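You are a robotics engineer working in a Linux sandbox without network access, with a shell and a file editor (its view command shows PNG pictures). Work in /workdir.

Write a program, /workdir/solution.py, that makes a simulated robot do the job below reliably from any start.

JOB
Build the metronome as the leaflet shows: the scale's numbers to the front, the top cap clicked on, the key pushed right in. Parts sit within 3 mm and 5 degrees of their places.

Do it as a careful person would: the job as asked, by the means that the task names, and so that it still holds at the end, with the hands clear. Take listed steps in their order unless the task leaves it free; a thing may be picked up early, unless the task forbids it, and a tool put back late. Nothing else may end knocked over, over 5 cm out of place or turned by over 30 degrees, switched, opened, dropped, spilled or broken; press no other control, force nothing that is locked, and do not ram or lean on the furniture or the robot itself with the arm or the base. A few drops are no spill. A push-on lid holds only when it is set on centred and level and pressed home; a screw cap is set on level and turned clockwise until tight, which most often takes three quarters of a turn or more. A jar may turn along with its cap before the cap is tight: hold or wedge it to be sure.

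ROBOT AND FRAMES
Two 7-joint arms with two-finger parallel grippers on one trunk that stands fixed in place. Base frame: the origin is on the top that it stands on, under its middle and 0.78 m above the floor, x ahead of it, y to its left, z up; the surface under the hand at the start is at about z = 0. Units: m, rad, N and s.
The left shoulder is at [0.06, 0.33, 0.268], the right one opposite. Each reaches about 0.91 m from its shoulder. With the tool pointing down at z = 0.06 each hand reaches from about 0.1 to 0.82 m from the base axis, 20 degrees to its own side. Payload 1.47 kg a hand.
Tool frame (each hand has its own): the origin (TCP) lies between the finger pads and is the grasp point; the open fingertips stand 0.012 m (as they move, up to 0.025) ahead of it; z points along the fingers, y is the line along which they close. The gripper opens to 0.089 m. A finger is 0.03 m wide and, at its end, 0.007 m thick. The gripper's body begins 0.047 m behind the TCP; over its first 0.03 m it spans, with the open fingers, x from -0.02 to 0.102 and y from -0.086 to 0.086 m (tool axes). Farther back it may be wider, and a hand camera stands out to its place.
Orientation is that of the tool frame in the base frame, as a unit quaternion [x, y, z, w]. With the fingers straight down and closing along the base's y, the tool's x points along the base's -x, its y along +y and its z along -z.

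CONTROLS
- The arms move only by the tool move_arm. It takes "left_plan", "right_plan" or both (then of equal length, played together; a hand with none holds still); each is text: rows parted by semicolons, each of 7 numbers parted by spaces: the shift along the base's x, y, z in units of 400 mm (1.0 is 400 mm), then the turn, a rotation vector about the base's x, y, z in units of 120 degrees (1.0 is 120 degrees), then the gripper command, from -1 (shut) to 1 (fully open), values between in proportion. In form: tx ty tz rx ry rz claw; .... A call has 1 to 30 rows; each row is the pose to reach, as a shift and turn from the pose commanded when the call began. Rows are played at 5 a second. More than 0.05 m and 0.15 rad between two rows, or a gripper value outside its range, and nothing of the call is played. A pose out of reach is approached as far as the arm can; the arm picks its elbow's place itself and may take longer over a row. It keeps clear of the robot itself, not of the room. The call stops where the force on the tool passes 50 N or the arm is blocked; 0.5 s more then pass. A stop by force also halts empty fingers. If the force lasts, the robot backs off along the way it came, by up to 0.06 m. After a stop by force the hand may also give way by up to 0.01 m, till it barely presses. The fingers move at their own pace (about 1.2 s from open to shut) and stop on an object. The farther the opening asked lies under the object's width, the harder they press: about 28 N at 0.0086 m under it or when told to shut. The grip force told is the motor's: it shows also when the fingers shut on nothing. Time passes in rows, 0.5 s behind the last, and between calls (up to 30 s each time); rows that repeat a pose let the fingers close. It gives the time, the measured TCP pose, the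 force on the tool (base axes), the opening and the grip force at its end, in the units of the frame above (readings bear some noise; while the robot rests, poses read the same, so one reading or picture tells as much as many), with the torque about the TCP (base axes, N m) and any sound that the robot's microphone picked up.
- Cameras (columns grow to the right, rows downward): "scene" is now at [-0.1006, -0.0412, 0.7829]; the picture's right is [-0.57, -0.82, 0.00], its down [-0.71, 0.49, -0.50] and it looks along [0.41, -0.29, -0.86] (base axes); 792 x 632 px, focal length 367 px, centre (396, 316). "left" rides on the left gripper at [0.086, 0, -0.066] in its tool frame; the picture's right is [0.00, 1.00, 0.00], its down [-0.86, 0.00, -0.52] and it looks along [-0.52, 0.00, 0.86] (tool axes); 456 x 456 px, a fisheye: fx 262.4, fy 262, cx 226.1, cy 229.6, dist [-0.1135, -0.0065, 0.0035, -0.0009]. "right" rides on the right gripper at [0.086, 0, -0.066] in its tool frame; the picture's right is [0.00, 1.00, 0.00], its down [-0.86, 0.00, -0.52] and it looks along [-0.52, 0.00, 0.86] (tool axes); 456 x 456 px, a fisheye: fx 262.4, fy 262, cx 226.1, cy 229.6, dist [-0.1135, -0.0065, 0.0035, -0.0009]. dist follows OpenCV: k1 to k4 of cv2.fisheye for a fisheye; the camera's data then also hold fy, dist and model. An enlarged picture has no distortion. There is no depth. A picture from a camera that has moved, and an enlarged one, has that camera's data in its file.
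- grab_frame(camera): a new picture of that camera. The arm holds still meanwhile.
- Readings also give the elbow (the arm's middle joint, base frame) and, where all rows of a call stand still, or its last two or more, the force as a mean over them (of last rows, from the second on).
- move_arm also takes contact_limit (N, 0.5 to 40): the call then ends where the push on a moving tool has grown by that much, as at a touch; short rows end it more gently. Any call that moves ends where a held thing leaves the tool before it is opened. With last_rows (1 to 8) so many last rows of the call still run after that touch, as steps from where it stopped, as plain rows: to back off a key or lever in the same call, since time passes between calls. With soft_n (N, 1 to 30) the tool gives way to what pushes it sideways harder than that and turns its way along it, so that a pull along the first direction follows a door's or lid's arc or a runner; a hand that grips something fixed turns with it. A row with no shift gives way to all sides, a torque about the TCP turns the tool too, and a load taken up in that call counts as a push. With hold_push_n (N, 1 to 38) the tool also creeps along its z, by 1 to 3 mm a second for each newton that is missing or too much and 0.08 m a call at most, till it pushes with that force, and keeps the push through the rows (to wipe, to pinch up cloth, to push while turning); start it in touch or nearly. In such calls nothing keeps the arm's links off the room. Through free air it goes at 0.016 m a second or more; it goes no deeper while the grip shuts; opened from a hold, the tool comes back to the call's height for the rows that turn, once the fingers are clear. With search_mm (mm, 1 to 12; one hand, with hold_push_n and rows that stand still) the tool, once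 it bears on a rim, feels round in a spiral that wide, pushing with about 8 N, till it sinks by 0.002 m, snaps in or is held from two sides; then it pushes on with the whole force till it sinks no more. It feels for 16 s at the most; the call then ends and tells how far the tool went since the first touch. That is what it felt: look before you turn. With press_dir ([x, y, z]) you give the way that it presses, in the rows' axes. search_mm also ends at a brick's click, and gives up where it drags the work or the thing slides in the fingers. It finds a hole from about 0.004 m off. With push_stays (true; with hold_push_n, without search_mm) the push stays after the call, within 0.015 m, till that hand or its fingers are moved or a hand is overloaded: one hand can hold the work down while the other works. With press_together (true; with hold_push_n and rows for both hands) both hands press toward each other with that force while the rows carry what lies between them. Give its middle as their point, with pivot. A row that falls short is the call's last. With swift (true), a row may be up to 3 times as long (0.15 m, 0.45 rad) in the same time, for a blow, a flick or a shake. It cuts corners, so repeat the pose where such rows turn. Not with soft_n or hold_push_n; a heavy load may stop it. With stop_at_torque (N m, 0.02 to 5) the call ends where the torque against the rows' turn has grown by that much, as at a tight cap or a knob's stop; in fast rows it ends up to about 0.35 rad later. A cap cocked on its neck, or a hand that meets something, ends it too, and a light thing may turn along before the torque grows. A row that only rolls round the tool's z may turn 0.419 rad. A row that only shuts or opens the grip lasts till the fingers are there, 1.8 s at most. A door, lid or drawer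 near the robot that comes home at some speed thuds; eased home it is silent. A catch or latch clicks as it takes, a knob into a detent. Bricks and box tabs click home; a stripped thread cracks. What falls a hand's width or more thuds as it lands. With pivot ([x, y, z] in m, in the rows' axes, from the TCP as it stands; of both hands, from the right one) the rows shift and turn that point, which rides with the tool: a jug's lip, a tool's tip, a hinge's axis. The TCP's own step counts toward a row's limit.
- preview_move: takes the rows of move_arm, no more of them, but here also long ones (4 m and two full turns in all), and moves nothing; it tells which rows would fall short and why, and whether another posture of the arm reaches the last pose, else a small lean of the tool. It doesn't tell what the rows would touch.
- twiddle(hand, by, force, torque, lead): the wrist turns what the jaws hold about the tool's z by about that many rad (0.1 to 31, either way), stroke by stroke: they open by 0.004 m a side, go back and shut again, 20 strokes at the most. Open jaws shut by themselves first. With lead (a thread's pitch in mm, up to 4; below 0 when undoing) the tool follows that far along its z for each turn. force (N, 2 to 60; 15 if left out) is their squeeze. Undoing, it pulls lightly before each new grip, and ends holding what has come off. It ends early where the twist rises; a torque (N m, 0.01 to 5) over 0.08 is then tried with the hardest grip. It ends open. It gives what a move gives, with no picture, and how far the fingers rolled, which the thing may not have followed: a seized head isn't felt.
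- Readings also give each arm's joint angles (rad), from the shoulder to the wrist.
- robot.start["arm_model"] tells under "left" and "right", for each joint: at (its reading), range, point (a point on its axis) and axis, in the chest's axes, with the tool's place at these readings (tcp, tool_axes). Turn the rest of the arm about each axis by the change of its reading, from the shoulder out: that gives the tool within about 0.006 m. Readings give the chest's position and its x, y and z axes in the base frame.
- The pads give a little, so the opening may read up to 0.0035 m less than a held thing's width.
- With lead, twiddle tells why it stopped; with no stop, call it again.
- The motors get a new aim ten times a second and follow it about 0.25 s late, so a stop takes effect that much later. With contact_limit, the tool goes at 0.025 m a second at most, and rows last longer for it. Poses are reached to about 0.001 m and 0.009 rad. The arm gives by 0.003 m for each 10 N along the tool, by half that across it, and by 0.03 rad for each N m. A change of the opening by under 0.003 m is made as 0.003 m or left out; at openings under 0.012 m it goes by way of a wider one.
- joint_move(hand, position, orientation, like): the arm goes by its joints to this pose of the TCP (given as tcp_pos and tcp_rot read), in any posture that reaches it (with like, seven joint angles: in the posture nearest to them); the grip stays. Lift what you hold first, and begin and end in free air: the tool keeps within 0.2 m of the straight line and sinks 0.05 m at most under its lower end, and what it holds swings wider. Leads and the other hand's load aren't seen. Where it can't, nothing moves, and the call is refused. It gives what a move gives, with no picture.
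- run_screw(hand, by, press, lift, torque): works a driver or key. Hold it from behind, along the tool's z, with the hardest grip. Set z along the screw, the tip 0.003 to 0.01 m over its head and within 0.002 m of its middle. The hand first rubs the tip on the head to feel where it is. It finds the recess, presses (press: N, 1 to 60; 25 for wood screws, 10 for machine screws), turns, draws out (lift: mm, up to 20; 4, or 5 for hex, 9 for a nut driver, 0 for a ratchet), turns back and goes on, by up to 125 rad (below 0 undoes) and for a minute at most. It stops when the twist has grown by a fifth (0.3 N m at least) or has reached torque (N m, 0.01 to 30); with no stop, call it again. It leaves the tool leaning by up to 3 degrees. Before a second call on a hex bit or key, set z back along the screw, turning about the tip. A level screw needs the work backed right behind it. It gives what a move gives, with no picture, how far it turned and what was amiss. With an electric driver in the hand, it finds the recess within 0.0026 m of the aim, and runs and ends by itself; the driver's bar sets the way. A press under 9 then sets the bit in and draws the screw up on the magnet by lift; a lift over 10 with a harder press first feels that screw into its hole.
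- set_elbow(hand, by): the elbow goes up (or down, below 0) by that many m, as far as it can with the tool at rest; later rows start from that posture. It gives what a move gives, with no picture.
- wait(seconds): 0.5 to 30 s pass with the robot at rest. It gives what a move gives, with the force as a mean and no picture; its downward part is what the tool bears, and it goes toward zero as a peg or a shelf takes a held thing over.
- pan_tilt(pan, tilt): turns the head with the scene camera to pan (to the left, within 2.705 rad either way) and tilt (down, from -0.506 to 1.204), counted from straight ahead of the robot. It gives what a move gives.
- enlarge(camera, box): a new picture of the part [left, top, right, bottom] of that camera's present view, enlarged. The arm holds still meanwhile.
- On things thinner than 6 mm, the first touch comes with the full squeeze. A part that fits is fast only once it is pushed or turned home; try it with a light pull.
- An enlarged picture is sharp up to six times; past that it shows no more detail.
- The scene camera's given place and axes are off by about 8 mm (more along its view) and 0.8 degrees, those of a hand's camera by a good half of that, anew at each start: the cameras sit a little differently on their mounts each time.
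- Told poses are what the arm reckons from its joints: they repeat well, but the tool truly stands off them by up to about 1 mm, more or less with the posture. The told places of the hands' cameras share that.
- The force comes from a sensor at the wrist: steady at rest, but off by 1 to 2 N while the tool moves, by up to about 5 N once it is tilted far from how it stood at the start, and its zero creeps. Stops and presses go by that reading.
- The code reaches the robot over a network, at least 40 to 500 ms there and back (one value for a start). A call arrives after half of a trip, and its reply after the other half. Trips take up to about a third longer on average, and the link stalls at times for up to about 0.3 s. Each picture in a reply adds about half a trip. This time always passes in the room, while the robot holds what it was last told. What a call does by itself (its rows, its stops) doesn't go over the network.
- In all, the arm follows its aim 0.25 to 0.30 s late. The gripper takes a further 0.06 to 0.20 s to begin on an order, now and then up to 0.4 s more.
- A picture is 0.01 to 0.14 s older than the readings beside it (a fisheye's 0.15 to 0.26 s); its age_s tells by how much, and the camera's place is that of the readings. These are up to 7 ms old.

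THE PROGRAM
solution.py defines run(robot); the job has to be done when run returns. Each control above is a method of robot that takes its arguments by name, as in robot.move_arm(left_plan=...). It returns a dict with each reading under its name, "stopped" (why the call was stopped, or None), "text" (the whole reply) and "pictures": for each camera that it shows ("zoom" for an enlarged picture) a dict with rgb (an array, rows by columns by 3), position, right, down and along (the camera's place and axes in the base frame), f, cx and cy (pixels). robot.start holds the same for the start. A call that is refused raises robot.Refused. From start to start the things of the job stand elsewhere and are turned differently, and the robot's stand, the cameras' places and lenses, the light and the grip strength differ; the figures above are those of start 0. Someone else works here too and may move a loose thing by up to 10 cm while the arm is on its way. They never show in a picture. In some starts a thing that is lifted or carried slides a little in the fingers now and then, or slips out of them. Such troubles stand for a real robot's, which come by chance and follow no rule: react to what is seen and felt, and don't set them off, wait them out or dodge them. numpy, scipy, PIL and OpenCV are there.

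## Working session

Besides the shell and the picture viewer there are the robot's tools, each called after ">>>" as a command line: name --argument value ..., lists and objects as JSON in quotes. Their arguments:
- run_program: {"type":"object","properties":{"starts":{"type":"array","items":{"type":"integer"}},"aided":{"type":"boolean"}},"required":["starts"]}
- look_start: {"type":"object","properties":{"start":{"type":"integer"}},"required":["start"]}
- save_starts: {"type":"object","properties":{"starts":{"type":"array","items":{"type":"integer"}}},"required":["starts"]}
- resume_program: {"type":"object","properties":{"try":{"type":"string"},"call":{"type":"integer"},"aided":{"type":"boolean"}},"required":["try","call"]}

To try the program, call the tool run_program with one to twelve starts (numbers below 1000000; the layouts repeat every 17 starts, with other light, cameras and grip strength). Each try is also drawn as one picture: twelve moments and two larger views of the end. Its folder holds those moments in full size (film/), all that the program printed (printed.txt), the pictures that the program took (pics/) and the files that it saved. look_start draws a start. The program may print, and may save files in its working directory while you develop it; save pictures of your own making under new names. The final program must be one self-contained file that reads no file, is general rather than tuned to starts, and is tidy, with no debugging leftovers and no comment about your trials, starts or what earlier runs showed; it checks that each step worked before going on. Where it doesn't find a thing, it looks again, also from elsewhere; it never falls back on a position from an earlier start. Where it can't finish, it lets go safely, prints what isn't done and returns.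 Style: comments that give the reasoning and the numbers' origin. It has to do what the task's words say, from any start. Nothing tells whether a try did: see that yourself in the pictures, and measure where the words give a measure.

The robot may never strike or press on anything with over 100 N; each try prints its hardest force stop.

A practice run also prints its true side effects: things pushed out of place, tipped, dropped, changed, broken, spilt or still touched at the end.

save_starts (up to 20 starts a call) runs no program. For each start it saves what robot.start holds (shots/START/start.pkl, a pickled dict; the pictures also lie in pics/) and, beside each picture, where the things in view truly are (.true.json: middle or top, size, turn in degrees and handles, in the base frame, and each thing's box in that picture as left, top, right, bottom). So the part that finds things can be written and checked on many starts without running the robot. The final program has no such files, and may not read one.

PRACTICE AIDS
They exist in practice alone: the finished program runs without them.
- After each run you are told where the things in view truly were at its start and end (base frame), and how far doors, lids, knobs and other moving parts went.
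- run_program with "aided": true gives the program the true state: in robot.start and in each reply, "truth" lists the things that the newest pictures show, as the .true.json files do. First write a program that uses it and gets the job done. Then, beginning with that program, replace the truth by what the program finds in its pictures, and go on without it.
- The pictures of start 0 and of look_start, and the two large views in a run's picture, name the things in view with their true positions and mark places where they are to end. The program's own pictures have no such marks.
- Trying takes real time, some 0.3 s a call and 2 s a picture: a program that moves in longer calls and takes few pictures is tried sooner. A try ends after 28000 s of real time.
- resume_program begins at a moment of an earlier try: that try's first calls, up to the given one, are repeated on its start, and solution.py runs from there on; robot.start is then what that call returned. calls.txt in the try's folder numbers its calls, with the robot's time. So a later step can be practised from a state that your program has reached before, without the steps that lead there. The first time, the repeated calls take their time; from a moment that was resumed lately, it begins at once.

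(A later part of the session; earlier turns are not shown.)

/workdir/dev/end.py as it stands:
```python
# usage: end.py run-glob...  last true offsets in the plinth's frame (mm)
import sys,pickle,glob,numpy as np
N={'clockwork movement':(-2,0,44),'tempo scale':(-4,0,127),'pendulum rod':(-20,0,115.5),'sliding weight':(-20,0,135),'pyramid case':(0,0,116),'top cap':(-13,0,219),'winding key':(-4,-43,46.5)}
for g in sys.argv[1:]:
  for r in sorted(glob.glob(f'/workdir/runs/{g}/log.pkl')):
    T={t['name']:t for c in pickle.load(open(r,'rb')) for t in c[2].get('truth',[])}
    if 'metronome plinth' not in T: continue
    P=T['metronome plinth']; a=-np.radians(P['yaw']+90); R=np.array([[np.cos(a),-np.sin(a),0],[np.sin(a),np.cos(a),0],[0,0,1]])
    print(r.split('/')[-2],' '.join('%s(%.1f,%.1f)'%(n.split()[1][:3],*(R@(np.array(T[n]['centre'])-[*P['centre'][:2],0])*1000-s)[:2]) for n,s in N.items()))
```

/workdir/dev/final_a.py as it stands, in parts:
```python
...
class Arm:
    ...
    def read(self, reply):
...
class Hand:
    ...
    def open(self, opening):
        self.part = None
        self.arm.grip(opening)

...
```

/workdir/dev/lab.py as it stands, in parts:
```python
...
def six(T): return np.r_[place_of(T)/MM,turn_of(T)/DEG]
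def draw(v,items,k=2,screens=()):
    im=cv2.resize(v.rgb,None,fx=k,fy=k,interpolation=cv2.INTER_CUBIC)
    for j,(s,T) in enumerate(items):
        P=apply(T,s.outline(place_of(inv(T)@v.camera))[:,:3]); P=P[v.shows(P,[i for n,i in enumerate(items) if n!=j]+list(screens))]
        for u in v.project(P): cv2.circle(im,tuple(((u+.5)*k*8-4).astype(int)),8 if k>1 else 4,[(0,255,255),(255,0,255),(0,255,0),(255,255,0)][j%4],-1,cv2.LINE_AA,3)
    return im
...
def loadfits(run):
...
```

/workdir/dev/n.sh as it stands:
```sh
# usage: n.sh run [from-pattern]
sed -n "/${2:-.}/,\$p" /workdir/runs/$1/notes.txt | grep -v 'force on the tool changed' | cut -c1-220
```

>>> run_program --starts '[1004,1001,1010,1012,1013,1014,1015,1016]' --aided true

```text
start 1004: the program ran to its end; ended at 664 s after 305 calls; force stops 0; side effects: none; picture: runs/048_start1004/film.png
truly, at the start (base frame, m): clockwork movement middle [0.219, -0.02, 0.028], turned -85.0 degrees; tempo scale middle [0.309, -0.175, 0.083], turned -90.0 degrees; pendulum rod middle [0.302, -0.103, 0.086], turned -90.0 degrees; sliding weight middle [0.214, -0.165, 0.016], turned 12.0 degrees; pyramid case middle [0.196, -0.472, 0.1], turned 40.0 degrees; winding key middle [0.211, -0.601, 0.022], turned -90.0 degrees; top cap middle [0.296, -0.595, 0.022], turned -90.0 degrees; mug middle [0.588, -0.119, 0.588], turned -95.0 degrees; desk calculator middle [0.594, -0.287, 0.549], turned 3.0 degrees; bench lamp middle [0.501, 0.01, 0.228], turned -90.0 degrees; silver bangle middle [0.28, -0.82, 0.006], turned 0.0 degrees; leaflet middle [0.45, -0.31, 0.154], turned -90.0 degrees
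truly, at the end (base frame, m): clockwork movement middle [0.257, -0.309, 0.044], turned -92.0 degrees; tempo scale middle [0.255, -0.309, 0.127], turned -92.0 degrees; pendulum rod middle [0.239, -0.311, 0.115], turned -103.0 degrees; sliding weight middle [0.24, -0.312, 0.135], turned -23.0 degrees; pyramid case middle [0.259, -0.31, 0.116], turned -90.0 degrees; winding key middle [0.255, -0.353, 0.047], turned -91.0 degrees; top cap middle [0.247, -0.31, 0.219], turned -90.0 degrees; ultrasonic cleaner lid middle [0.497, -0.66, 0.124], turned to -0.0 degrees (shut 0.0, open 100.0); ultrasonic cleaner start button middle [0.407, -0.72, 0.048], slid to -0.0 (shut 0.0, open 0.003); ultrasonic cleaner middle [0.478, -0.66, 0.06], turned -90.0 degrees; leaflet middle [0.45, -0.31, 0.154], turned -90.0 degrees; metronome plinth middle [0.259, -0.31, 0.023], turned -90.0 degrees; project board middle [0.259, -0.31, 0.019], turned -90.0 degrees; silver bangle middle [0.28, -0.82, 0.006], turned 0.0 degrees; running medal middle [0.36, -0.83, 0.003], turned 0.0 degrees; pencil cup middle [0.6, -0.52, 0.048], turned 0.0 degrees
truly, parts that move: ultrasonic cleaner start button slides from 0 (shut) to 3 (open) mm: -0 at the start, -0 to -0 on the way, -0 at the end; ultrasonic cleaner lid turns from 0 (shut) to 100 (open) degrees: -0 at the start, -0 to -0 on the way, -0 at the end; bench lamp switch slides from 0 (shut) to 2 (open) mm: -0 at the start, -0 to -0 on the way, -0 at the end
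The metronome is built.

start 1001: the program ran to its end; ended at 745 s after 318 calls; force stops 0; side effects: none; picture: runs/048_start1001/film.png
truly, at the start (base frame, m): clockwork movement middle [0.258, -0.047, 0.028], turned -159.0 degrees; tempo scale middle [0.309, -0.175, 0.083], turned -90.0 degrees; pendulum rod middle [0.302, -0.103, 0.086], turned -90.0 degrees; sliding weight middle [0.264, -0.199, 0.016], turned -72.0 degrees; pyramid case middle [0.265, -0.463, 0.1], turned 80.0 degrees; winding key middle [0.212, -0.601, 0.022], turned -90.0 degrees; top cap middle [0.297, -0.595, 0.022], turned -90.0 degrees; mug middle [0.588, -0.119, 0.588], turned -95.0 degrees; desk calculator middle [0.588, -0.275, 0.549], turned 11.0 degrees; silver bangle middle [0.28, -0.82, 0.006], turned 0.0 degrees; bench lamp middle [0.501, 0.01, 0.228], turned -90.0 degrees; ultrasonic cleaner start button middle [0.407, -0.72, 0.048], slid to -0.0 (shut 0.0, open 0.003); running medal middle [0.36, -0.83, 0.003], turned 0.0 degrees; leaflet middle [0.45, -0.31, 0.154], turned -90.0 degrees
truly, at the end (base frame, m): clockwork movement middle [0.258, -0.309, 0.044], turned -92.0 degrees; tempo scale middle [0.256, -0.308, 0.127], turned -92.0 degrees; pendulum rod middle [0.24, -0.31, 0.115], turned -106.0 degrees; sliding weight middle [0.239, -0.312, 0.135], turned -106.0 degrees; pyramid case middle [0.258, -0.31, 0.116], turned -90.0 degrees; winding key middle [0.255, -0.353, 0.047], turned -91.0 degrees; top cap middle [0.246, -0.31, 0.219], turned -91.0 degrees; ultrasonic cleaner lid middle [0.497, -0.66, 0.124], turned to -0.0 degrees (shut 0.0, open 100.0); ultrasonic cleaner start button middle [0.407, -0.72, 0.048], slid to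 -0.0 (shut 0.0, open 0.003); ultrasonic cleaner middle [0.478, -0.66, 0.06], turned -90.0 degrees; leaflet middle [0.45, -0.31, 0.154], turned -90.0 degrees; metronome plinth middle [0.26, -0.31, 0.023], turned -90.0 degrees; project board middle [0.259, -0.31, 0.019], turned -90.0 degrees; battery tester middle [0.585, 0.037, 0.563], turned 5.0 degrees; silver bangle middle [0.28, -0.82, 0.006], turned 0.0 degrees; battery tester contact spring middle [0.566, 0.007, 0.574], slid to -0.0 (shut 0.0, open 0.002)
truly, parts that move: ultrasonic cleaner start button slides from 0 (shut) to 3 (open) mm: -0 at the start, -0 to -0 on the way, -0 at the end; ultrasonic cleaner lid turns from 0 (shut) to 100 (open) degrees: -0 at the start, -0 to -0 on the way, -0 at the end; bench lamp switch slides from 0 (shut) to 2 (open) mm: -0 at the start, -0 to -0 on the way, -0 at the end; battery tester contact spring slides from 0 (shut) to 2 (open) mm: -0 at the start, -0 to -0 on the way, -0 at the end
Trying again: there is no clear way for the hand.
The metronome is built.

start 1010: the program ran to its end; ended at 90 s after 44 calls; force stops 0; side effects: none; picture: runs/048_start1010/film.png
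truly, at the start (base frame, m): clockwork movement middle [0.22, -0.185, 0.028], turned -82.0 degrees; tempo scale middle [0.309, -0.175, 0.083], turned -90.0 degrees; pendulum rod middle [0.302, -0.103, 0.086], turned -90.0 degrees; sliding weight middle [0.312, -0.214, 0.016], turned -173.0 degrees; pyramid case middle [0.216, -0.479, 0.1], turned 80.0 degrees; winding key middle [0.211, -0.601, 0.022], turned -90.0 degrees; top cap middle [0.296, -0.595, 0.022], turned -90.0 degrees; mug middle [0.588, -0.119, 0.588], turned -95.0 degrees; desk calculator seven button middle [0.546, -0.265, 0.561], slid to -0.0 (shut 0.0, open 0.003); desk calculator eight button middle [0.572, -0.26, 0.561], slid to -0.0 (shut 0.0, open 0.003); desk calculator four button middle [0.551, -0.29, 0.561], slid to -0.0 (shut 0.0, open 0.003); desk calculator nine button middle [0.597, -0.255, 0.561], slid to -0.0 (shut 0.0, open 0.003); desk calculator middle [0.588, -0.275, 0.549], turned 11.0 degrees; desk calculator five button middle [0.577, -0.285, 0.561], slid to -0.0 (shut 0.0, open 0.003); silver bangle middle [0.28, -0.82, 0.006], turned 0.0 degrees; desk calculator one button middle [0.556, -0.316, 0.561], slid to -0.0 (shut 0.0, open 0.003)
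truly, at the end (base frame, m): clockwork movement middle [0.22, -0.185, 0.028], turned -82.0 degrees; tempo scale middle [0.309, -0.175, 0.083], turned -90.0 degrees; pendulum rod middle [0.302, -0.103, 0.086], turned -90.0 degrees; sliding weight middle [0.312, -0.214, 0.016], turned -173.0 degrees; pyramid case middle [0.216, -0.479, 0.1], turned 80.0 degrees; top cap middle [0.296, -0.595, 0.022], turned -90.0 degrees; leaflet middle [0.45, -0.31, 0.154], turned -90.0 degrees; metronome plinth middle [0.259, -0.31, 0.023], turned -90.0 degrees; project board middle [0.259, -0.31, 0.019], turned -90.0 degrees; cell phone middle [0.589, 0.025, 0.545], turned -80.0 degrees; desk calculator seven button middle [0.546, -0.265, 0.561], slid to -0.0 (shut 0.0, open 0.003); desk calculator four button middle [0.551, -0.29, 0.561], slid to -0.0 (shut 0.0, open 0.003); desk calculator one button middle [0.556, -0.316, 0.561], slid to -0.0 (shut 0.0, open 0.003); desk calculator clear button middle [0.561, -0.341, 0.561], slid to -0.0 (shut 0.0, open 0.003); ultrasonic cleaner lid middle [0.497, -0.66, 0.124], turned to -0.0 degrees (shut 0.0, open 100.0); desk calculator eight button middle [0.572, -0.26, 0.561], slid to -0.0 (shut 0.0, open 0.003)
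truly, parts that move: desk calculator seven button slides from 0 (shut) to 3 (open) mm: -0 at the start, -0 to -0 on the way, -0 at the end; desk calculator eight button slides from 0 (shut) to 3 (open) mm: -0 at the start, -0 to -0 on the way, -0 at the end; desk calculator four button slides from 0 (shut) to 3 (open) mm: -0 at the start, -0 to -0 on the way, -0 at the end; desk calculator nine button slides from 0 (shut) to 3 (open) mm: -0 at the start, -0 to -0 on the way, -0 at the end; desk calculator five button slides from 0 (shut) to 3 (open) mm: -0 at the start, -0 to -0 on the way, -0 at the end; desk calculator one button slides from 0 (shut) to 3 (open) mm: -0 at the start, -0 to -0 on the way, -0 at the end; ultrasonic cleaner start button slides from 0 (shut) to 3 (open) mm: -0 at the start, -0 to -0 on the way, -0 at the end; ultrasonic cleaner lid turns from 0 (shut) to 100 (open) degrees: -0 at the start, -0 to -0 on the way, -0 at the end
Stopped: the plinth is not to be seen. Not fitted: movement, scale, rod, weight, case, cap, key.

start 1012: the program ran to its end; ended at 651 s after 307 calls; force stops 0; side effects: none; picture: runs/048_start1012/film.png
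truly, at the start (base frame, m): clockwork movement middle [0.256, -0.204, 0.028], turned -174.0 degrees; tempo scale middle [0.309, -0.175, 0.083], turned -90.0 degrees; pendulum rod middle [0.302, -0.103, 0.086], turned -90.0 degrees; sliding weight middle [0.197, -0.015, 0.016], turned 99.0 degrees; pyramid case middle [0.272, -0.485, 0.1], turned -96.0 degrees; winding key middle [0.212, -0.601, 0.022], turned -90.0 degrees; top cap middle [0.297, -0.595, 0.022], turned -90.0 degrees; cell phone middle [0.589, 0.045, 0.545], turned -71.0 degrees; mug middle [0.588, -0.119, 0.588], turned -95.0 degrees; battery tester middle [0.584, 0.068, 0.563], turned 12.0 degrees; desk calculator seven button middle [0.559, -0.268, 0.561], slid to -0.0 (shut 0.0, open 0.003); desk calculator eight button middle [0.585, -0.265, 0.561], slid to -0.0 (shut 0.0, open 0.003); desk calculator four button middle [0.562, -0.294, 0.561], slid to -0.0 (shut 0.0, open 0.003); silver bangle middle [0.28, -0.82, 0.006], turned 0.0 degrees; desk calculator middle [0.6, -0.282, 0.549], turned 5.0 degrees; desk calculator five button middle [0.588, -0.291, 0.561], slid to -0.0 (shut 0.0, open 0.003)
truly, at the end (base frame, m): clockwork movement middle [0.258, -0.308, 0.044], turned -92.0 degrees; tempo scale middle [0.255, -0.309, 0.127], turned -92.0 degrees; pendulum rod middle [0.238, -0.31, 0.115], turned -107.0 degrees; sliding weight middle [0.237, -0.31, 0.135], turned 36.0 degrees; pyramid case middle [0.259, -0.309, 0.116], turned -90.0 degrees; winding key middle [0.254, -0.352, 0.047], turned -92.0 degrees; top cap middle [0.246, -0.309, 0.219], turned -90.0 degrees; ultrasonic cleaner lid middle [0.497, -0.66, 0.124], turned to -0.0 degrees (shut 0.0, open 100.0); ultrasonic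 cleaner start button middle [0.407, -0.72, 0.048], slid to -0.0 (shut 0.0, open 0.003); ultrasonic cleaner middle [0.478, -0.66, 0.06], turned -90.0 degrees; leaflet middle [0.45, -0.31, 0.154], turned -90.0 degrees; metronome plinth middle [0.26, -0.309, 0.023], turned -90.0 degrees; battery tester middle [0.584, 0.068, 0.563], turned 12.0 degrees; battery tester contact spring middle [0.569, 0.036, 0.574], slid to -0.0 (shut 0.0, open 0.002); cell phone middle [0.589, 0.045, 0.545], turned -71.0 degrees; project board middle [0.259, -0.31, 0.019], turned -90.0 degrees
truly, parts that move: desk calculator seven button slides from 0 (shut) to 3 (open) mm: -0 at the start, -0 to -0 on the way, -0 at the end; desk calculator eight button slides from 0 (shut) to 3 (open) mm: -0 at the start, -0 to -0 on the way, -0 at the end; desk calculator four button slides from 0 (shut) to 3 (open) mm: -0 at the start, -0 to -0 on the way, -0 at the end; desk calculator five button slides from 0 (shut) to 3 (open) mm: -0 at the start, -0 to -0 on the way, -0 at the end; ultrasonic cleaner start button slides from 0 (shut) to 3 (open) mm: -0 at the start, -0 to -0 on the way, -0 at the end; desk calculator one button slides from 0 (shut) to 3 (open) mm: -0 at the start, -0 to -0 on the way, -0 at the end; ultrasonic cleaner lid turns from 0 (shut) to 100 (open) degrees: -0 at the start, -0 to -0 on the way, -0 at the end; desk calculator clear button slides from 0 (shut) to 3 (open) mm: -0 at the start, -0 to -0 on the way, -0 at the end
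The metronome is built.

start 1013: the program ran to its end; ended at 694 s after 358 calls; force stops 0; side effects: none; picture: runs/048_start1013/film.png
truly, at the start (base frame, m): clockwork movement middle [0.22, -0.185, 0.028], turned -82.0 degrees; tempo scale middle [0.309, -0.175, 0.083], turned -90.0 degrees; pendulum rod middle [0.302, -0.103, 0.086], turned -90.0 degrees; sliding weight middle [0.197, -0.021, 0.016], turned -98.0 degrees; pyramid case middle [0.27, -0.439, 0.1], turned 91.0 degrees; winding key middle [0.211, -0.601, 0.022], turned -90.0 degrees; top cap middle [0.278, -0.591, 0.022], turned 126.0 degrees; mug middle [0.588, -0.119, 0.588], turned -95.0 degrees; desk calculator seven button middle [0.549, -0.255, 0.561], slid to -0.0 (shut 0.0, open 0.003); desk calculator middle [0.588, -0.272, 0.549], turned 1.0 degrees; bench lamp middle [0.501, 0.01, 0.228], turned -90.0 degrees; silver bangle middle [0.28, -0.82, 0.006], turned 0.0 degrees; bench lamp plug middle [0.688, 0.1, 0.15], turned -90.0 degrees; charging pad plug middle [0.688, -0.18, 0.15], turned -90.0 degrees; leaflet middle [0.45, -0.31, 0.154], turned -90.0 degrees
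truly, at the end (base frame, m): clockwork movement middle [0.258, -0.309, 0.044], turned -92.0 degrees; tempo scale middle [0.255, -0.309, 0.127], turned -91.0 degrees; pendulum rod middle [0.24, -0.31, 0.115], turned -107.0 degrees; sliding weight middle [0.24, -0.312, 0.135], turned -160.0 degrees; pyramid case middle [0.26, -0.31, 0.116], turned -90.0 degrees; winding key middle [0.255, -0.353, 0.047], turned -92.0 degrees; top cap middle [0.247, -0.31, 0.219], turned -90.0 degrees; ultrasonic cleaner lid middle [0.497, -0.66, 0.124], turned to -0.0 degrees (shut 0.0, open 100.0); ultrasonic cleaner start button middle [0.407, -0.72, 0.048], slid to -0.0 (shut 0.0, open 0.003); ultrasonic cleaner middle [0.478, -0.66, 0.06], turned -90.0 degrees; leaflet middle [0.45, -0.31, 0.154], turned -90.0 degrees; metronome plinth middle [0.26, -0.31, 0.023], turned -90.0 degrees; project board middle [0.259, -0.31, 0.019], turned -90.0 degrees; battery tester middle [0.587, 0.052, 0.563], turned 5.0 degrees; battery tester contact spring middle [0.568, 0.022, 0.574], slid to -0.0 (shut 0.0, open 0.002); silver bangle middle [0.28, -0.82, 0.006], turned 0.0 degrees
truly, parts that move: desk calculator seven button slides from 0 (shut) to 3 (open) mm: -0 at the start, -0 to -0 on the way, -0 at the end; ultrasonic cleaner start button slides from 0 (shut) to 3 (open) mm: -0 at the start, -0 to -0 on the way, -0 at the end; ultrasonic cleaner lid turns from 0 (shut) to 100 (open) degrees: -0 at the start, -0 to -0 on the way, -0 at the end; battery tester contact spring slides from 0 (shut) to 2 (open) mm: -0 at the start, -0 to -0 on the way, -0 at the end
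The metronome is built.

start 1014: the program ran to its end; ended at 642 s after 311 calls; force stops 0; side effects: none; picture: runs/048_start1014/film.png
truly, at the start (base frame, m): clockwork movement middle [0.22, -0.135, 0.028], turned -82.0 degrees; tempo scale middle [0.309, -0.125, 0.083], turned -90.0 degrees; pendulum rod middle [0.302, -0.053, 0.086], turned -90.0 degrees; sliding weight middle [0.231, -0.041, 0.016], turned 40.0 degrees; pyramid case middle [0.264, -0.396, 0.1], turned -177.0 degrees; winding key middle [0.211, -0.551, 0.022], turned -90.0 degrees; top cap middle [0.31, -0.546, 0.022], turned 47.0 degrees; bench lamp middle [0.501, 0.06, 0.228], turned -90.0 degrees; leaflet middle [0.45, -0.26, 0.154], turned -90.0 degrees; metronome plinth middle [0.259, -0.26, 0.023], turned -90.0 degrees; project board middle [0.259, -0.26, 0.019], turned -90.0 degrees; bench lamp switch middle [0.573, 0.013, 0.022], slid to -0.0 (shut 0.0, open 0.002); silver bangle middle [0.28, -0.77, 0.006], turned 0.0 degrees; coin middle [0.413, 0.264, 0.005], turned -141.0 degrees; coin middle [0.388, 0.273, 0.005], turned -71.0 degrees; coin middle [0.422, 0.287, 0.005], turned 8.0 degrees
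truly, at the end (base frame, m): clockwork movement middle [0.258, -0.259, 0.044], turned -92.0 degrees; tempo scale middle [0.256, -0.259, 0.127], turned -92.0 degrees; pendulum rod middle [0.24, -0.26, 0.115], turned -107.0 degrees; sliding weight middle [0.24, -0.261, 0.135], turned -7.0 degrees; pyramid case middle [0.258, -0.26, 0.116], turned -90.0 degrees; winding key middle [0.255, -0.302, 0.046], turned -91.0 degrees; top cap middle [0.246, -0.26, 0.219], turned 89.0 degrees; ultrasonic cleaner lid middle [0.497, -0.61, 0.124], turned to -0.0 degrees (shut 0.0, open 100.0); ultrasonic cleaner start button middle [0.407, -0.67, 0.048], slid to -0.0 (shut 0.0, open 0.003); ultrasonic cleaner middle [0.478, -0.61, 0.06], turned -90.0 degrees; leaflet middle [0.45, -0.26, 0.154], turned -90.0 degrees; metronome plinth middle [0.26, -0.26, 0.023], turned -90.0 degrees; project board middle [0.259, -0.26, 0.019], turned -90.0 degrees; battery tester middle [0.591, 0.108, 0.563], turned -1.0 degrees; silver bangle middle [0.28, -0.77, 0.006], turned 0.0 degrees; cell phone middle [0.591, 0.084, 0.545], turned -83.0 degrees
truly, parts that move: bench lamp switch slides from 0 (shut) to 2 (open) mm: -0 at the start, -0 to -0 on the way, -0 at the end; ultrasonic cleaner start button slides from 0 (shut) to 3 (open) mm: -0 at the start, -0 to -0 on the way, -0 at the end; ultrasonic cleaner lid turns from 0 (shut) to 100 (open) degrees: -0 at the start, -0 to -0 on the way, -0 at the end; sewing machine presser foot lever slides from 0 (shut) to 16 (open) mm: 0 at the start, 0 to 0 on the way, 0 at the end
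The metronome is built.

start 1015: the program ran to its end; ended at 756 s after 337 calls; force stops 0; side effects: none; picture: runs/048_start1015/film.png
truly, at the start (base frame, m): clockwork movement middle [0.2, -0.106, 0.028], turned 147.0 degrees; tempo scale middle [0.309, -0.175, 0.083], turned -90.0 degrees; pendulum rod middle [0.302, -0.103, 0.086], turned -90.0 degrees; sliding weight middle [0.196, -0.03, 0.016], turned 44.0 degrees; pyramid case middle [0.2, -0.471, 0.1], turned -93.0 degrees; winding key middle [0.211, -0.601, 0.022], turned -90.0 degrees; top cap middle [0.321, -0.59, 0.022], turned 154.0 degrees; mug middle [0.588, -0.119, 0.588], turned -95.0 degrees; desk calculator seven button middle [0.552, -0.255, 0.561], slid to -0.0 (shut 0.0, open 0.003); desk calculator eight button middle [0.578, -0.255, 0.561], slid to -0.0 (shut 0.0, open 0.003); desk calculator four button middle [0.552, -0.281, 0.561], slid to -0.0 (shut 0.0, open 0.003); desk calculator nine button middle [0.604, -0.254, 0.561], slid to -0.0 (shut 0.0, open 0.003); desk calculator middle [0.591, -0.272, 0.549], turned 2.0 degrees; desk calculator five button middle [0.578, -0.281, 0.561], slid to -0.0 (shut 0.0, open 0.003); bench lamp middle [0.501, 0.01, 0.228], turned -90.0 degrees; desk calculator one button middle [0.553, -0.307, 0.561], slid to -0.0 (shut 0.0, open 0.003)
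truly, at the end (base frame, m): clockwork movement middle [0.258, -0.308, 0.044], turned -92.0 degrees; tempo scale middle [0.255, -0.308, 0.127], turned -92.0 degrees; pendulum rod middle [0.239, -0.31, 0.115], turned -105.0 degrees; sliding weight middle [0.239, -0.31, 0.135], turned -23.0 degrees; pyramid case middle [0.259, -0.31, 0.116], turned -90.0 degrees; winding key middle [0.255, -0.352, 0.047], turned -91.0 degrees; top cap middle [0.246, -0.31, 0.219], turned -90.0 degrees; ultrasonic cleaner lid middle [0.497, -0.66, 0.124], turned to -0.0 degrees (shut 0.0, open 100.0); ultrasonic cleaner start button middle [0.407, -0.72, 0.048], slid to -0.0 (shut 0.0, open 0.003); ultrasonic cleaner middle [0.478, -0.66, 0.06], turned -90.0 degrees; leaflet middle [0.45, -0.31, 0.154], turned -90.0 degrees; metronome plinth middle [0.26, -0.309, 0.023], turned -90.0 degrees; project board middle [0.259, -0.31, 0.019], turned -90.0 degrees; silver bangle middle [0.28, -0.82, 0.006], turned 0.0 degrees; battery tester middle [0.592, 0.047, 0.563], turned 5.0 degrees; battery tester contact spring middle [0.574, 0.017, 0.574], slid to -0.0 (shut 0.0, open 0.002)
truly, parts that move: desk calculator seven button slides from 0 (shut) to 3 (open) mm: -0 at the start, -0 to -0 on the way, -0 at the end; desk calculator eight button slides from 0 (shut) to 3 (open) mm: -0 at the start, -0 to -0 on the way, -0 at the end; desk calculator four button slides from 0 (shut) to 3 (open) mm: -0 at the start, -0 to -0 on the way, -0 at the end; desk calculator nine button slides from 0 (shut) to 3 (open) mm: -0 at the start, -0 to -0 on the way, -0 at the end; desk calculator five button slides from 0 (shut) to 3 (open) mm: -0 at the start, -0 to -0 on the way, -0 at the end; desk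 calculator one button slides from 0 (shut) to 3 (open) mm: -0 at the start, -0 to -0 on the way, -0 at the end; ultrasonic cleaner start button slides from 0 (shut) to 3 (open) mm: -0 at the start, -0 to -0 on the way, -0 at the end; ultrasonic cleaner lid turns from 0 (shut) to 100 (open) degrees: -0 at the start, -0 to -0 on the way, -0 at the end
The metronome is built.

start 1016: the program ran to its end; ended at 632 s after 319 calls; force stops 0; side effects: none; picture: runs/048_start1016/film.png
truly, at the start (base frame, m): clockwork movement middle [0.23, -0.041, 0.028], turned 107.0 degrees; tempo scale middle [0.309, -0.175, 0.083], turned -90.0 degrees; pendulum rod middle [0.302, -0.103, 0.086], turned -90.0 degrees; sliding weight middle [0.258, -0.207, 0.016], turned -30.0 degrees; pyramid case middle [0.272, -0.485, 0.1], turned -96.0 degrees; winding key middle [0.212, -0.601, 0.022], turned -90.0 degrees; top cap middle [0.297, -0.595, 0.022], turned -90.0 degrees; mug middle [0.588, -0.119, 0.588], turned -95.0 degrees; desk calculator seven button middle [0.553, -0.264, 0.561], slid to -0.0 (shut 0.0, open 0.003); desk calculator eight button middle [0.579, -0.26, 0.561], slid to -0.0 (shut 0.0, open 0.003); desk calculator four button middle [0.558, -0.29, 0.561], slid to -0.0 (shut 0.0, open 0.003); desk calculator nine button middle [0.604, -0.255, 0.561], slid to -0.0 (shut 0.0, open 0.003); desk calculator middle [0.595, -0.275, 0.549], turned 10.0 degrees; desk calculator five button middle [0.583, -0.285, 0.561], slid to -0.0 (shut 0.0, open 0.003); bench lamp middle [0.501, 0.01, 0.228], turned -90.0 degrees; desk calculator one button middle [0.562, -0.315, 0.561], slid to -0.0 (shut 0.0, open 0.003)
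truly, at the end (base frame, m): clockwork movement middle [0.258, -0.309, 0.044], turned -92.0 degrees; tempo scale middle [0.256, -0.309, 0.127], turned -92.0 degrees; pendulum rod middle [0.24, -0.31, 0.115], turned -107.0 degrees; sliding weight middle [0.239, -0.311, 0.135], turned -70.0 degrees; pyramid case middle [0.259, -0.31, 0.116], turned -90.0 degrees; winding key middle [0.254, -0.353, 0.047], turned -92.0 degrees; top cap middle [0.246, -0.31, 0.219], turned -90.0 degrees; ultrasonic cleaner lid middle [0.497, -0.66, 0.124], turned to -0.0 degrees (shut 0.0, open 100.0); ultrasonic cleaner start button middle [0.407, -0.72, 0.048], slid to -0.0 (shut 0.0, open 0.003); ultrasonic cleaner middle [0.478, -0.66, 0.06], turned -90.0 degrees; leaflet middle [0.45, -0.31, 0.154], turned -90.0 degrees; battery tester middle [0.581, 0.069, 0.563], turned 4.0 degrees; battery tester contact spring middle [0.562, 0.039, 0.574], slid to -0.0 (shut 0.0, open 0.002); metronome plinth middle [0.26, -0.31, 0.023], turned -90.0 degrees; cell phone middle [0.583, 0.045, 0.545], turned -78.0 degrees; project board middle [0.259, -0.31, 0.019], turned -90.0 degrees
truly, parts that move: desk calculator seven button slides from 0 (shut) to 3 (open) mm: -0 at the start, -0 to -0 on the way, -0 at the end; desk calculator eight button slides from 0 (shut) to 3 (open) mm: -0 at the start, -0 to -0 on the way, -0 at the end; desk calculator four button slides from 0 (shut) to 3 (open) mm: -0 at the start, -0 to -0 on the way, -0 at the end; desk calculator nine button slides from 0 (shut) to 3 (open) mm: -0 at the start, -0 to -0 on the way, -0 at the end; desk calculator five button slides from 0 (shut) to 3 (open) mm: -0 at the start, -0 to -0 on the way, -0 at the end; desk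 calculator one button slides from 0 (shut) to 3 (open) mm: -0 at the start, -0 to -0 on the way, -0 at the end; ultrasonic cleaner start button slides from 0 (shut) to 3 (open) mm: -0 at the start, -0 to -0 on the way, -0 at the end; ultrasonic cleaner lid turns from 0 (shut) to 100 (open) degrees: -0 at the start, -0 to -0 on the way, -0 at the end
The metronome is built.
```

```bash
cd /workdir && cat runs/048_start1010/notes.txt; echo; grep -B12 -A6 TROUBLE runs/048_start1001/notes.txt | cut -c1-200; python dev/end.py '048*'; echo; grep -h "board.*miss" runs/04[0-8]*/notes.txt runs/03[7-8]*/notes.txt| cut -c1-100; ls runs/048_start1010/pics | grep png | tr '\n' ' '
```

```text
7 sight 0.61
10 sight 0.68
12 sight 0.66
14 sight 0.65
16 sight 0.64
18 sight 0.71
18 board [258.9 -312.9 8.3 -0.0 0.0 -0.5] miss 3.17
20 sight 0.56
23 sight 0.69
25 sight 0.66
27 sight 0.63
29 sight 0.64
31 sight 0.70
31 board [259.3 -312.6 8.1 -0.0 0.0 -0.4] miss 3.74
33 sight 0.62
36 sight 0.72
38 sight 0.64
40 sight 0.62
42 sight 0.65
44 sight 0.73
44 board [260.0 -312.6 8.1 -0.0 0.0 -0.6] miss 3.27

22 likely movement [-2.5 0.1 16.0 0.0 -0.0 -0.0] 0.12
22 find cap [38.1 -285.7 -0.1 -0.0 -0.1 -0.0] 0.60
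25 likely rod [41.9 204.7 -0.0 -1.4 0.7 0.0] 0.62
25 find rod [41.9 204.7 -0.0 -1.4 0.7 0.0] 1.00
26 likely scale [47.2 134.3 -0.0 -0.1 1.7 -0.6] 0.69
26 find scale [47.2 134.3 -0.0 -0.1 1.7 -0.6] 1.00
26 likely movement [-3.3 -1.0 16.0 0.0 -0.0 0.2] 0.17
26 find movement [-0.8 262.8 -0.2 0.0 -0.1 -70.2] 0.52
26 find weight [4.8 110.7 -0.2 -0.0 -0.0 0.1] 0.84
29 likely movement [-2.5 -0.5 16.0 -0.0 -0.0 -0.5] 0.15
31 find movement [-1.9 261.8 -0.2 0.0 -0.0 -69.4] 0.60
31 == movement 0 False False
31 TROUBLE there is no clear way for the hand
36 find case [5.7 -152.6 -0.1 -0.2 0.0 170.0] 0.74
36 likely plinth [0.1 0.6 0.0 -0.0 0.0 -0.1] 0.50
36 find plinth [0.1 0.6 0.0 -0.0 0.0 -0.1] 1.00
36 likely key [-49.1 -289.8 14.0 -0.0 1.9 -0.3] 0.64
36 find key [-49.1 -289.8 14.0 -0.0 1.9 -0.3] 1.00
36 likely movement [-1.1 0.7 16.0 -0.0 0.0 -0.1] 0.12
048_start1001 mov(-0.0,1.0) sca(-0.0,2.0) rod(-0.0,0.0) wei(-1.0,-2.0) cas(-2.0,0.0) cap(-1.0,0.0) key(-1.0,0.0)
048_start1004 mov(-0.0,1.0) sca(-0.0,1.0) rod(-0.0,-1.0) wei(1.0,-2.0) cas(0.0,0.0) cap(1.0,0.0) key(-0.0,0.0)
048_start1010 mov(-37.0,125.0) sca(54.0,135.0) rod(63.0,207.0) wei(73.0,96.0) cas(-43.0,-169.0) cap(50.0,-285.0) key(-44.0,-248.0)
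048_start1012 mov(-0.0,1.0) sca(-1.0,0.0) rod(-2.0,-1.0) wei(-3.0,-1.0) cas(-1.0,0.0) cap(-1.0,0.0) key(-2.0,0.0)
048_start1013 mov(-0.0,1.0) sca(-1.0,1.0) rod(-0.0,0.0) wei(-0.0,-2.0) cas(0.0,0.0) cap(-0.0,0.0) key(-1.0,0.0)
048_start1014 mov(-0.0,1.0) sca(-0.0,1.0) rod(-0.0,0.0) wei(-0.0,-1.0) cas(-2.0,0.0) cap(-1.0,0.0) key(-1.0,1.0)
048_start1015 mov(-0.0,1.0) sca(-1.0,1.0) rod(-1.0,-1.0) wei(-1.0,-1.0) cas(-1.0,-1.0) cap(-1.0,-1.0) key(-1.0,0.0)
048_start1016 mov(-0.0,1.0) sca(-0.0,1.0) rod(-0.0,0.0) wei(-1.0,-1.0) cas(-1.0,0.0) cap(-1.0,0.0) key(-2.0,0.0)

18 board [259.4 -260.1 8.0 0.0 0.0 0.0] miss 0.49
18 board [259.6 -259.7 8.1 0.0 0.0 -0.1] miss 0.95
19 board [259.1 -309.7 8.0 0.0 0.0 0.0] miss 0.59
18 board [259.5 -260.2 8.2 0.0 0.0 -0.1] miss 0.51
20 board [259.6 -409.8 8.1 0.0 0.0 0.0] miss 0.53
20 board [259.6 -410.2 8.2 -0.0 0.0 -0.1] miss 0.58
18 board [259.0 -259.3 8.0 0.0 0.0 0.2] miss 1.02
18 board [259.1 -260.2 8.2 0.0 0.0 -0.2] miss 0.99
18 board [259.7 -309.8 8.2 0.0 0.0 -0.0] miss 0.73
18 board [259.3 -309.8 8.0 0.0 0.0 -0.1] miss 0.94
18 board [258.9 -312.9 8.3 -0.0 0.0 -0.5] miss 3.17
31 board [259.3 -312.6 8.1 -0.0 0.0 -0.4] miss 3.74
44 board [260.0 -312.6 8.1 -0.0 0.0 -0.6] miss 3.27
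18 board [259.9 -309.7 8.0 0.0 0.0 -0.4] miss 1.04
19 board [258.7 -310.0 7.9 0.0 0.0 0.1] miss 0.73
18 board [258.7 -259.4 8.0 0.0 0.0 -0.0] miss 0.58
19 board [258.9 -309.9 8.1 0.0 0.0 0.0] miss 0.78
18 board [258.3 -310.1 8.0 0.0 0.0 -0.1] miss 0.97
16 board [259.2 -259.6 8.1 0.0 0.0 0.1] miss 0.49
16 board [259.7 -309.8 8.0 0.0 0.0 -0.0] miss 0.54
16 board [259.1 -361.0 8.0 0.0 0.0 -0.0] miss 0.81
16 board [259.0 -407.9 8.0 0.0 0.0 0.5] miss 1.08
16 board [259.1 -309.8 8.0 0.0 0.0 0.1] miss 0.57
16 board [259.6 -309.7 8.0 0.0 0.0 -0.0] miss 0.52
16 board [259.4 -310.0 8.0 0.0 0.0 -0.1] miss 0.68
16 board [259.3 -360.0 8.0 0.0 0.0 0.0] miss 0.54
16 board [259.6 -410.1 8.1 -0.0 0.0 -0.2] miss 0.61
16 board [259.7 -309.5 7.8 0.0 0.0 0.0] miss 0.68
16 board [259.6 -410.0 8.1 0.0 0.0 0.2] miss 0.58
16 board [260.0 -308.9 8.1 0.0 0.0 0.0] miss 0.69
16 board [259.3 -310.0 8.0 0.0 0.0 -0.0] miss 0.55
16 board [260.1 -309.5 8.1 0.0 0.0 0.1] miss 0.59
16 board [260.0 -309.7 7.9 0.0 0.0 0.0] miss 0.53
16 board [260.0 -309.6 7.9 0.0 0.0 0.0] miss 0.53
16 board [259.0 -259.9 8.1 0.0 0.0 -0.0] miss 0.78
000_left.png 000_right.png 000_scene.png 009_zoom.png 013_zoom.png 016_zoom.png 018_zoom.png 021_zoom.png 023_zoom.png 026_zoom.png 030_zoom.png 033_zoom.png 035_zoom.png 038_zoom.png 040_zoom.png 043_zoom.png 047_zoom.png 050_zoom.png 052_zoom.png 055_zoom.png 057_zoom.png 
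```

```bash
cd /workdir && cat > /tmp/c.py <<'EOF'
exec(open('/workdir/dev/lab.py').read())
F=loadfits('048_start1010'); S={}
for f in F:
    if f['call']<=18 and (f['call'] not in S or f['out'][1]>S[f['call']]['out'][1]): S[f['call']]=f
ims=[]
for c,f in S.items():
    v=f['views'][0]; print(c,six(f['out'][0]),f['out'][1],v.focal,v.rgb.shape)
    im=draw(v,[(f['shape'],f['out'][0])],1); k=430/max(im.shape[:2]); im=cv2.resize(im,None,fx=k,fy=k); o=np.zeros((430,430,3),np.uint8); o[:im.shape[0],:im.shape[1]]=im; ims.append(o)
cv2.imwrite('/tmp/m.png',np.vstack([np.hstack(ims[:3]),np.hstack(ims[3:6])])[...,::-1])
EOF
python /tmp/c.py; sh dev/n.sh 048_start1012 "== rod" | grep -v "^[0-9]* \(held\|base\|see\|back\|aim\)" | cut -c1-170
```

```text
7 [ 254.37 -318.41    3.33   -0.06    0.22   -0.52] 0.61214017799514 379.6 (456, 456, 3)
10 [ 260.69 -307.15    6.72    0.22    0.29   -0.22] 0.6793856157238173 603.1 (456, 456, 3)
12 [ 262.53 -310.23    4.82    0.42    0.29   -0.2 ] 0.6586562391142091 564.3 (456, 456, 3)
14 [ 263.33 -313.39    4.44    0.07   -0.     -0.2 ] 0.652443333041515 478.9 (456, 456, 3)
16 [ 257.21 -315.78    2.58   -0.41    0.17   -0.18] 0.6419082083902671 432.5 (456, 456, 3)
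18 [ 252.98 -312.6     2.91   -0.25    0.49   -0.37] 0.7089890365459296 482.0 (456, 456, 3)
102 == rod 0 False False
118 left -0.27 force [0.0 0.1 0.5] at [0.4 -0.4 -0.3 -0.0 0.1 0.0]
122 press -0.3:3 -0.2:6 -0.1:3 -0.1:1 force [0.2 0.1 0.7] True [0.5 -0.4 -0.1 -0.0 0.0 0.0]
126 settle [0.1 -0.9 -1.1 -0.2 -0.0 -0.1] [1.2 -1.1 0.0]
136 check movement [-0.0 1.0 0.3 -0.1 -0.2 -0.6] 0.49
136 check scale [-0.5 -1.1 -0.0 0.1 0.2 -3.0] 0.66
136 proud [0.3 -0.2 0.5 1.7 -0.9 -0.0] 0.58
136 check rod [0.1 0.8 -0.1 2.1 -0.8 0.5] 0.57
136 off rod [-1.3 -0.6]
136 == weight 0 False False
152 left 0.83 force [-0.1 0.1 0.8] at [0.5 -0.4 0.8 0.0 0.2 -0.2]
156 press 0.8:3 0.8:7 0.5:3 0.6:1 force [0.0 -0.2 0.9] True [-0.0 0.6 0.6 -0.1 0.1 -0.2]
159 SLID
162 settle [0.5 -0.7 -2.7 0.1 -0.2 -0.1] [0.0 0.2 0.1]
172 check plinth [-0.9 0.0 0.3 0.0 0.1 0.1] 0.55
172 check movement [0.2 0.5 0.4 -0.2 -0.3 -1.0] 0.50
172 check scale [-0.6 -1.3 0.0 0.1 0.2 -3.1] 0.61
172 check rod [0.5 -0.1 -0.0 1.9 -0.6 -0.0] 0.49
172 proud [-0.9 1.1 0.8 -0.2 -0.2 -0.0] 0.57
172 check weight [-0.9 0.9 -0.2 -0.2 0.6 0.3] 0.54
172 off weight [-1.7 -1.3]
172 == case 0 False False
187 left -0.51 force [0.0 -0.1 1.9] at [0.6 0.1 -0.5 0.2 0.0 0.1]
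191 press -0.4:4 -0.5:6 -0.5:4 -0.3:-0 force [0.0 0.2 0.0] True [0.1 0.2 -0.3 0.2 0.0 0.1]
195 settle [0.3 0.4 -0.5 0.2 -0.1 0.1] [-0.1 0.0 -0.1]
204 proud [0.7 -2.8 0.6 -0.9 -0.2 0.3] 0.59
204 check case [0.5 -0.3 0.1 -0.1 -0.0 0.8] 0.58
204 off case [0.5 -0.1]
207 rim 13
207 == cap 8 False False
221 left 0.64 force [-0.5 0.0 1.7] at [0.3 -0.1 0.6 0.1 0.2 0.4]
231 press 0.5:3 0.0:7 -0.1:8 -1.2:9snap -1.2:12 -1.2:14 -1.2:10 -1.2:6 -1.2:3 -1.3:1 force [0.5 0.7 0.5] True [-0.8 0.0 -1.3 0.2 0.0 0.4]
238 check case [-0.9 -1.4 0.0 -0.1 -0.0 -0.1] 0.59
238 proud [-0.1 1.7 1.5 1.8 1.0 -0.9] 0.48
238 check cap [0.2 1.5 0.2 0.1 0.2 0.0] 0.44
238 off cap [-0.8 0.4]
238 == key 0 False False
256 sag 0.22 0.00 True
259 left 13.46 force [0.1 0.7 0.0] at [0.2 -13.5 -0.3 -0.2 -0.1 0.1]
290 press 13.1:2 12.8:5 11.8:5 11.3:7 9.9:7 9.0:9 8.0:9 6.4:9 5.5:9 3.7:9 2.2:9 0.7:9 0.6:12 0.5:14 0.3:16 0.3:12 0.5:8 0.6:3 0.6:3 0.6:1 force [1.0 -0.9 0.2] True [-0.4 
301 check plinth [0.3 1.8 0.4 -0.0 0.0 0.1] 0.71
301 proud [-0.8 -0.7 0.7 2.3 1.1 -1.6] 0.53
301 check key [-0.9 -0.6 -0.1 0.4 1.1 -1.5] 0.49
301 off key [-0.9 -0.6]
305 window [-2.1 -0.8] 0.38
```

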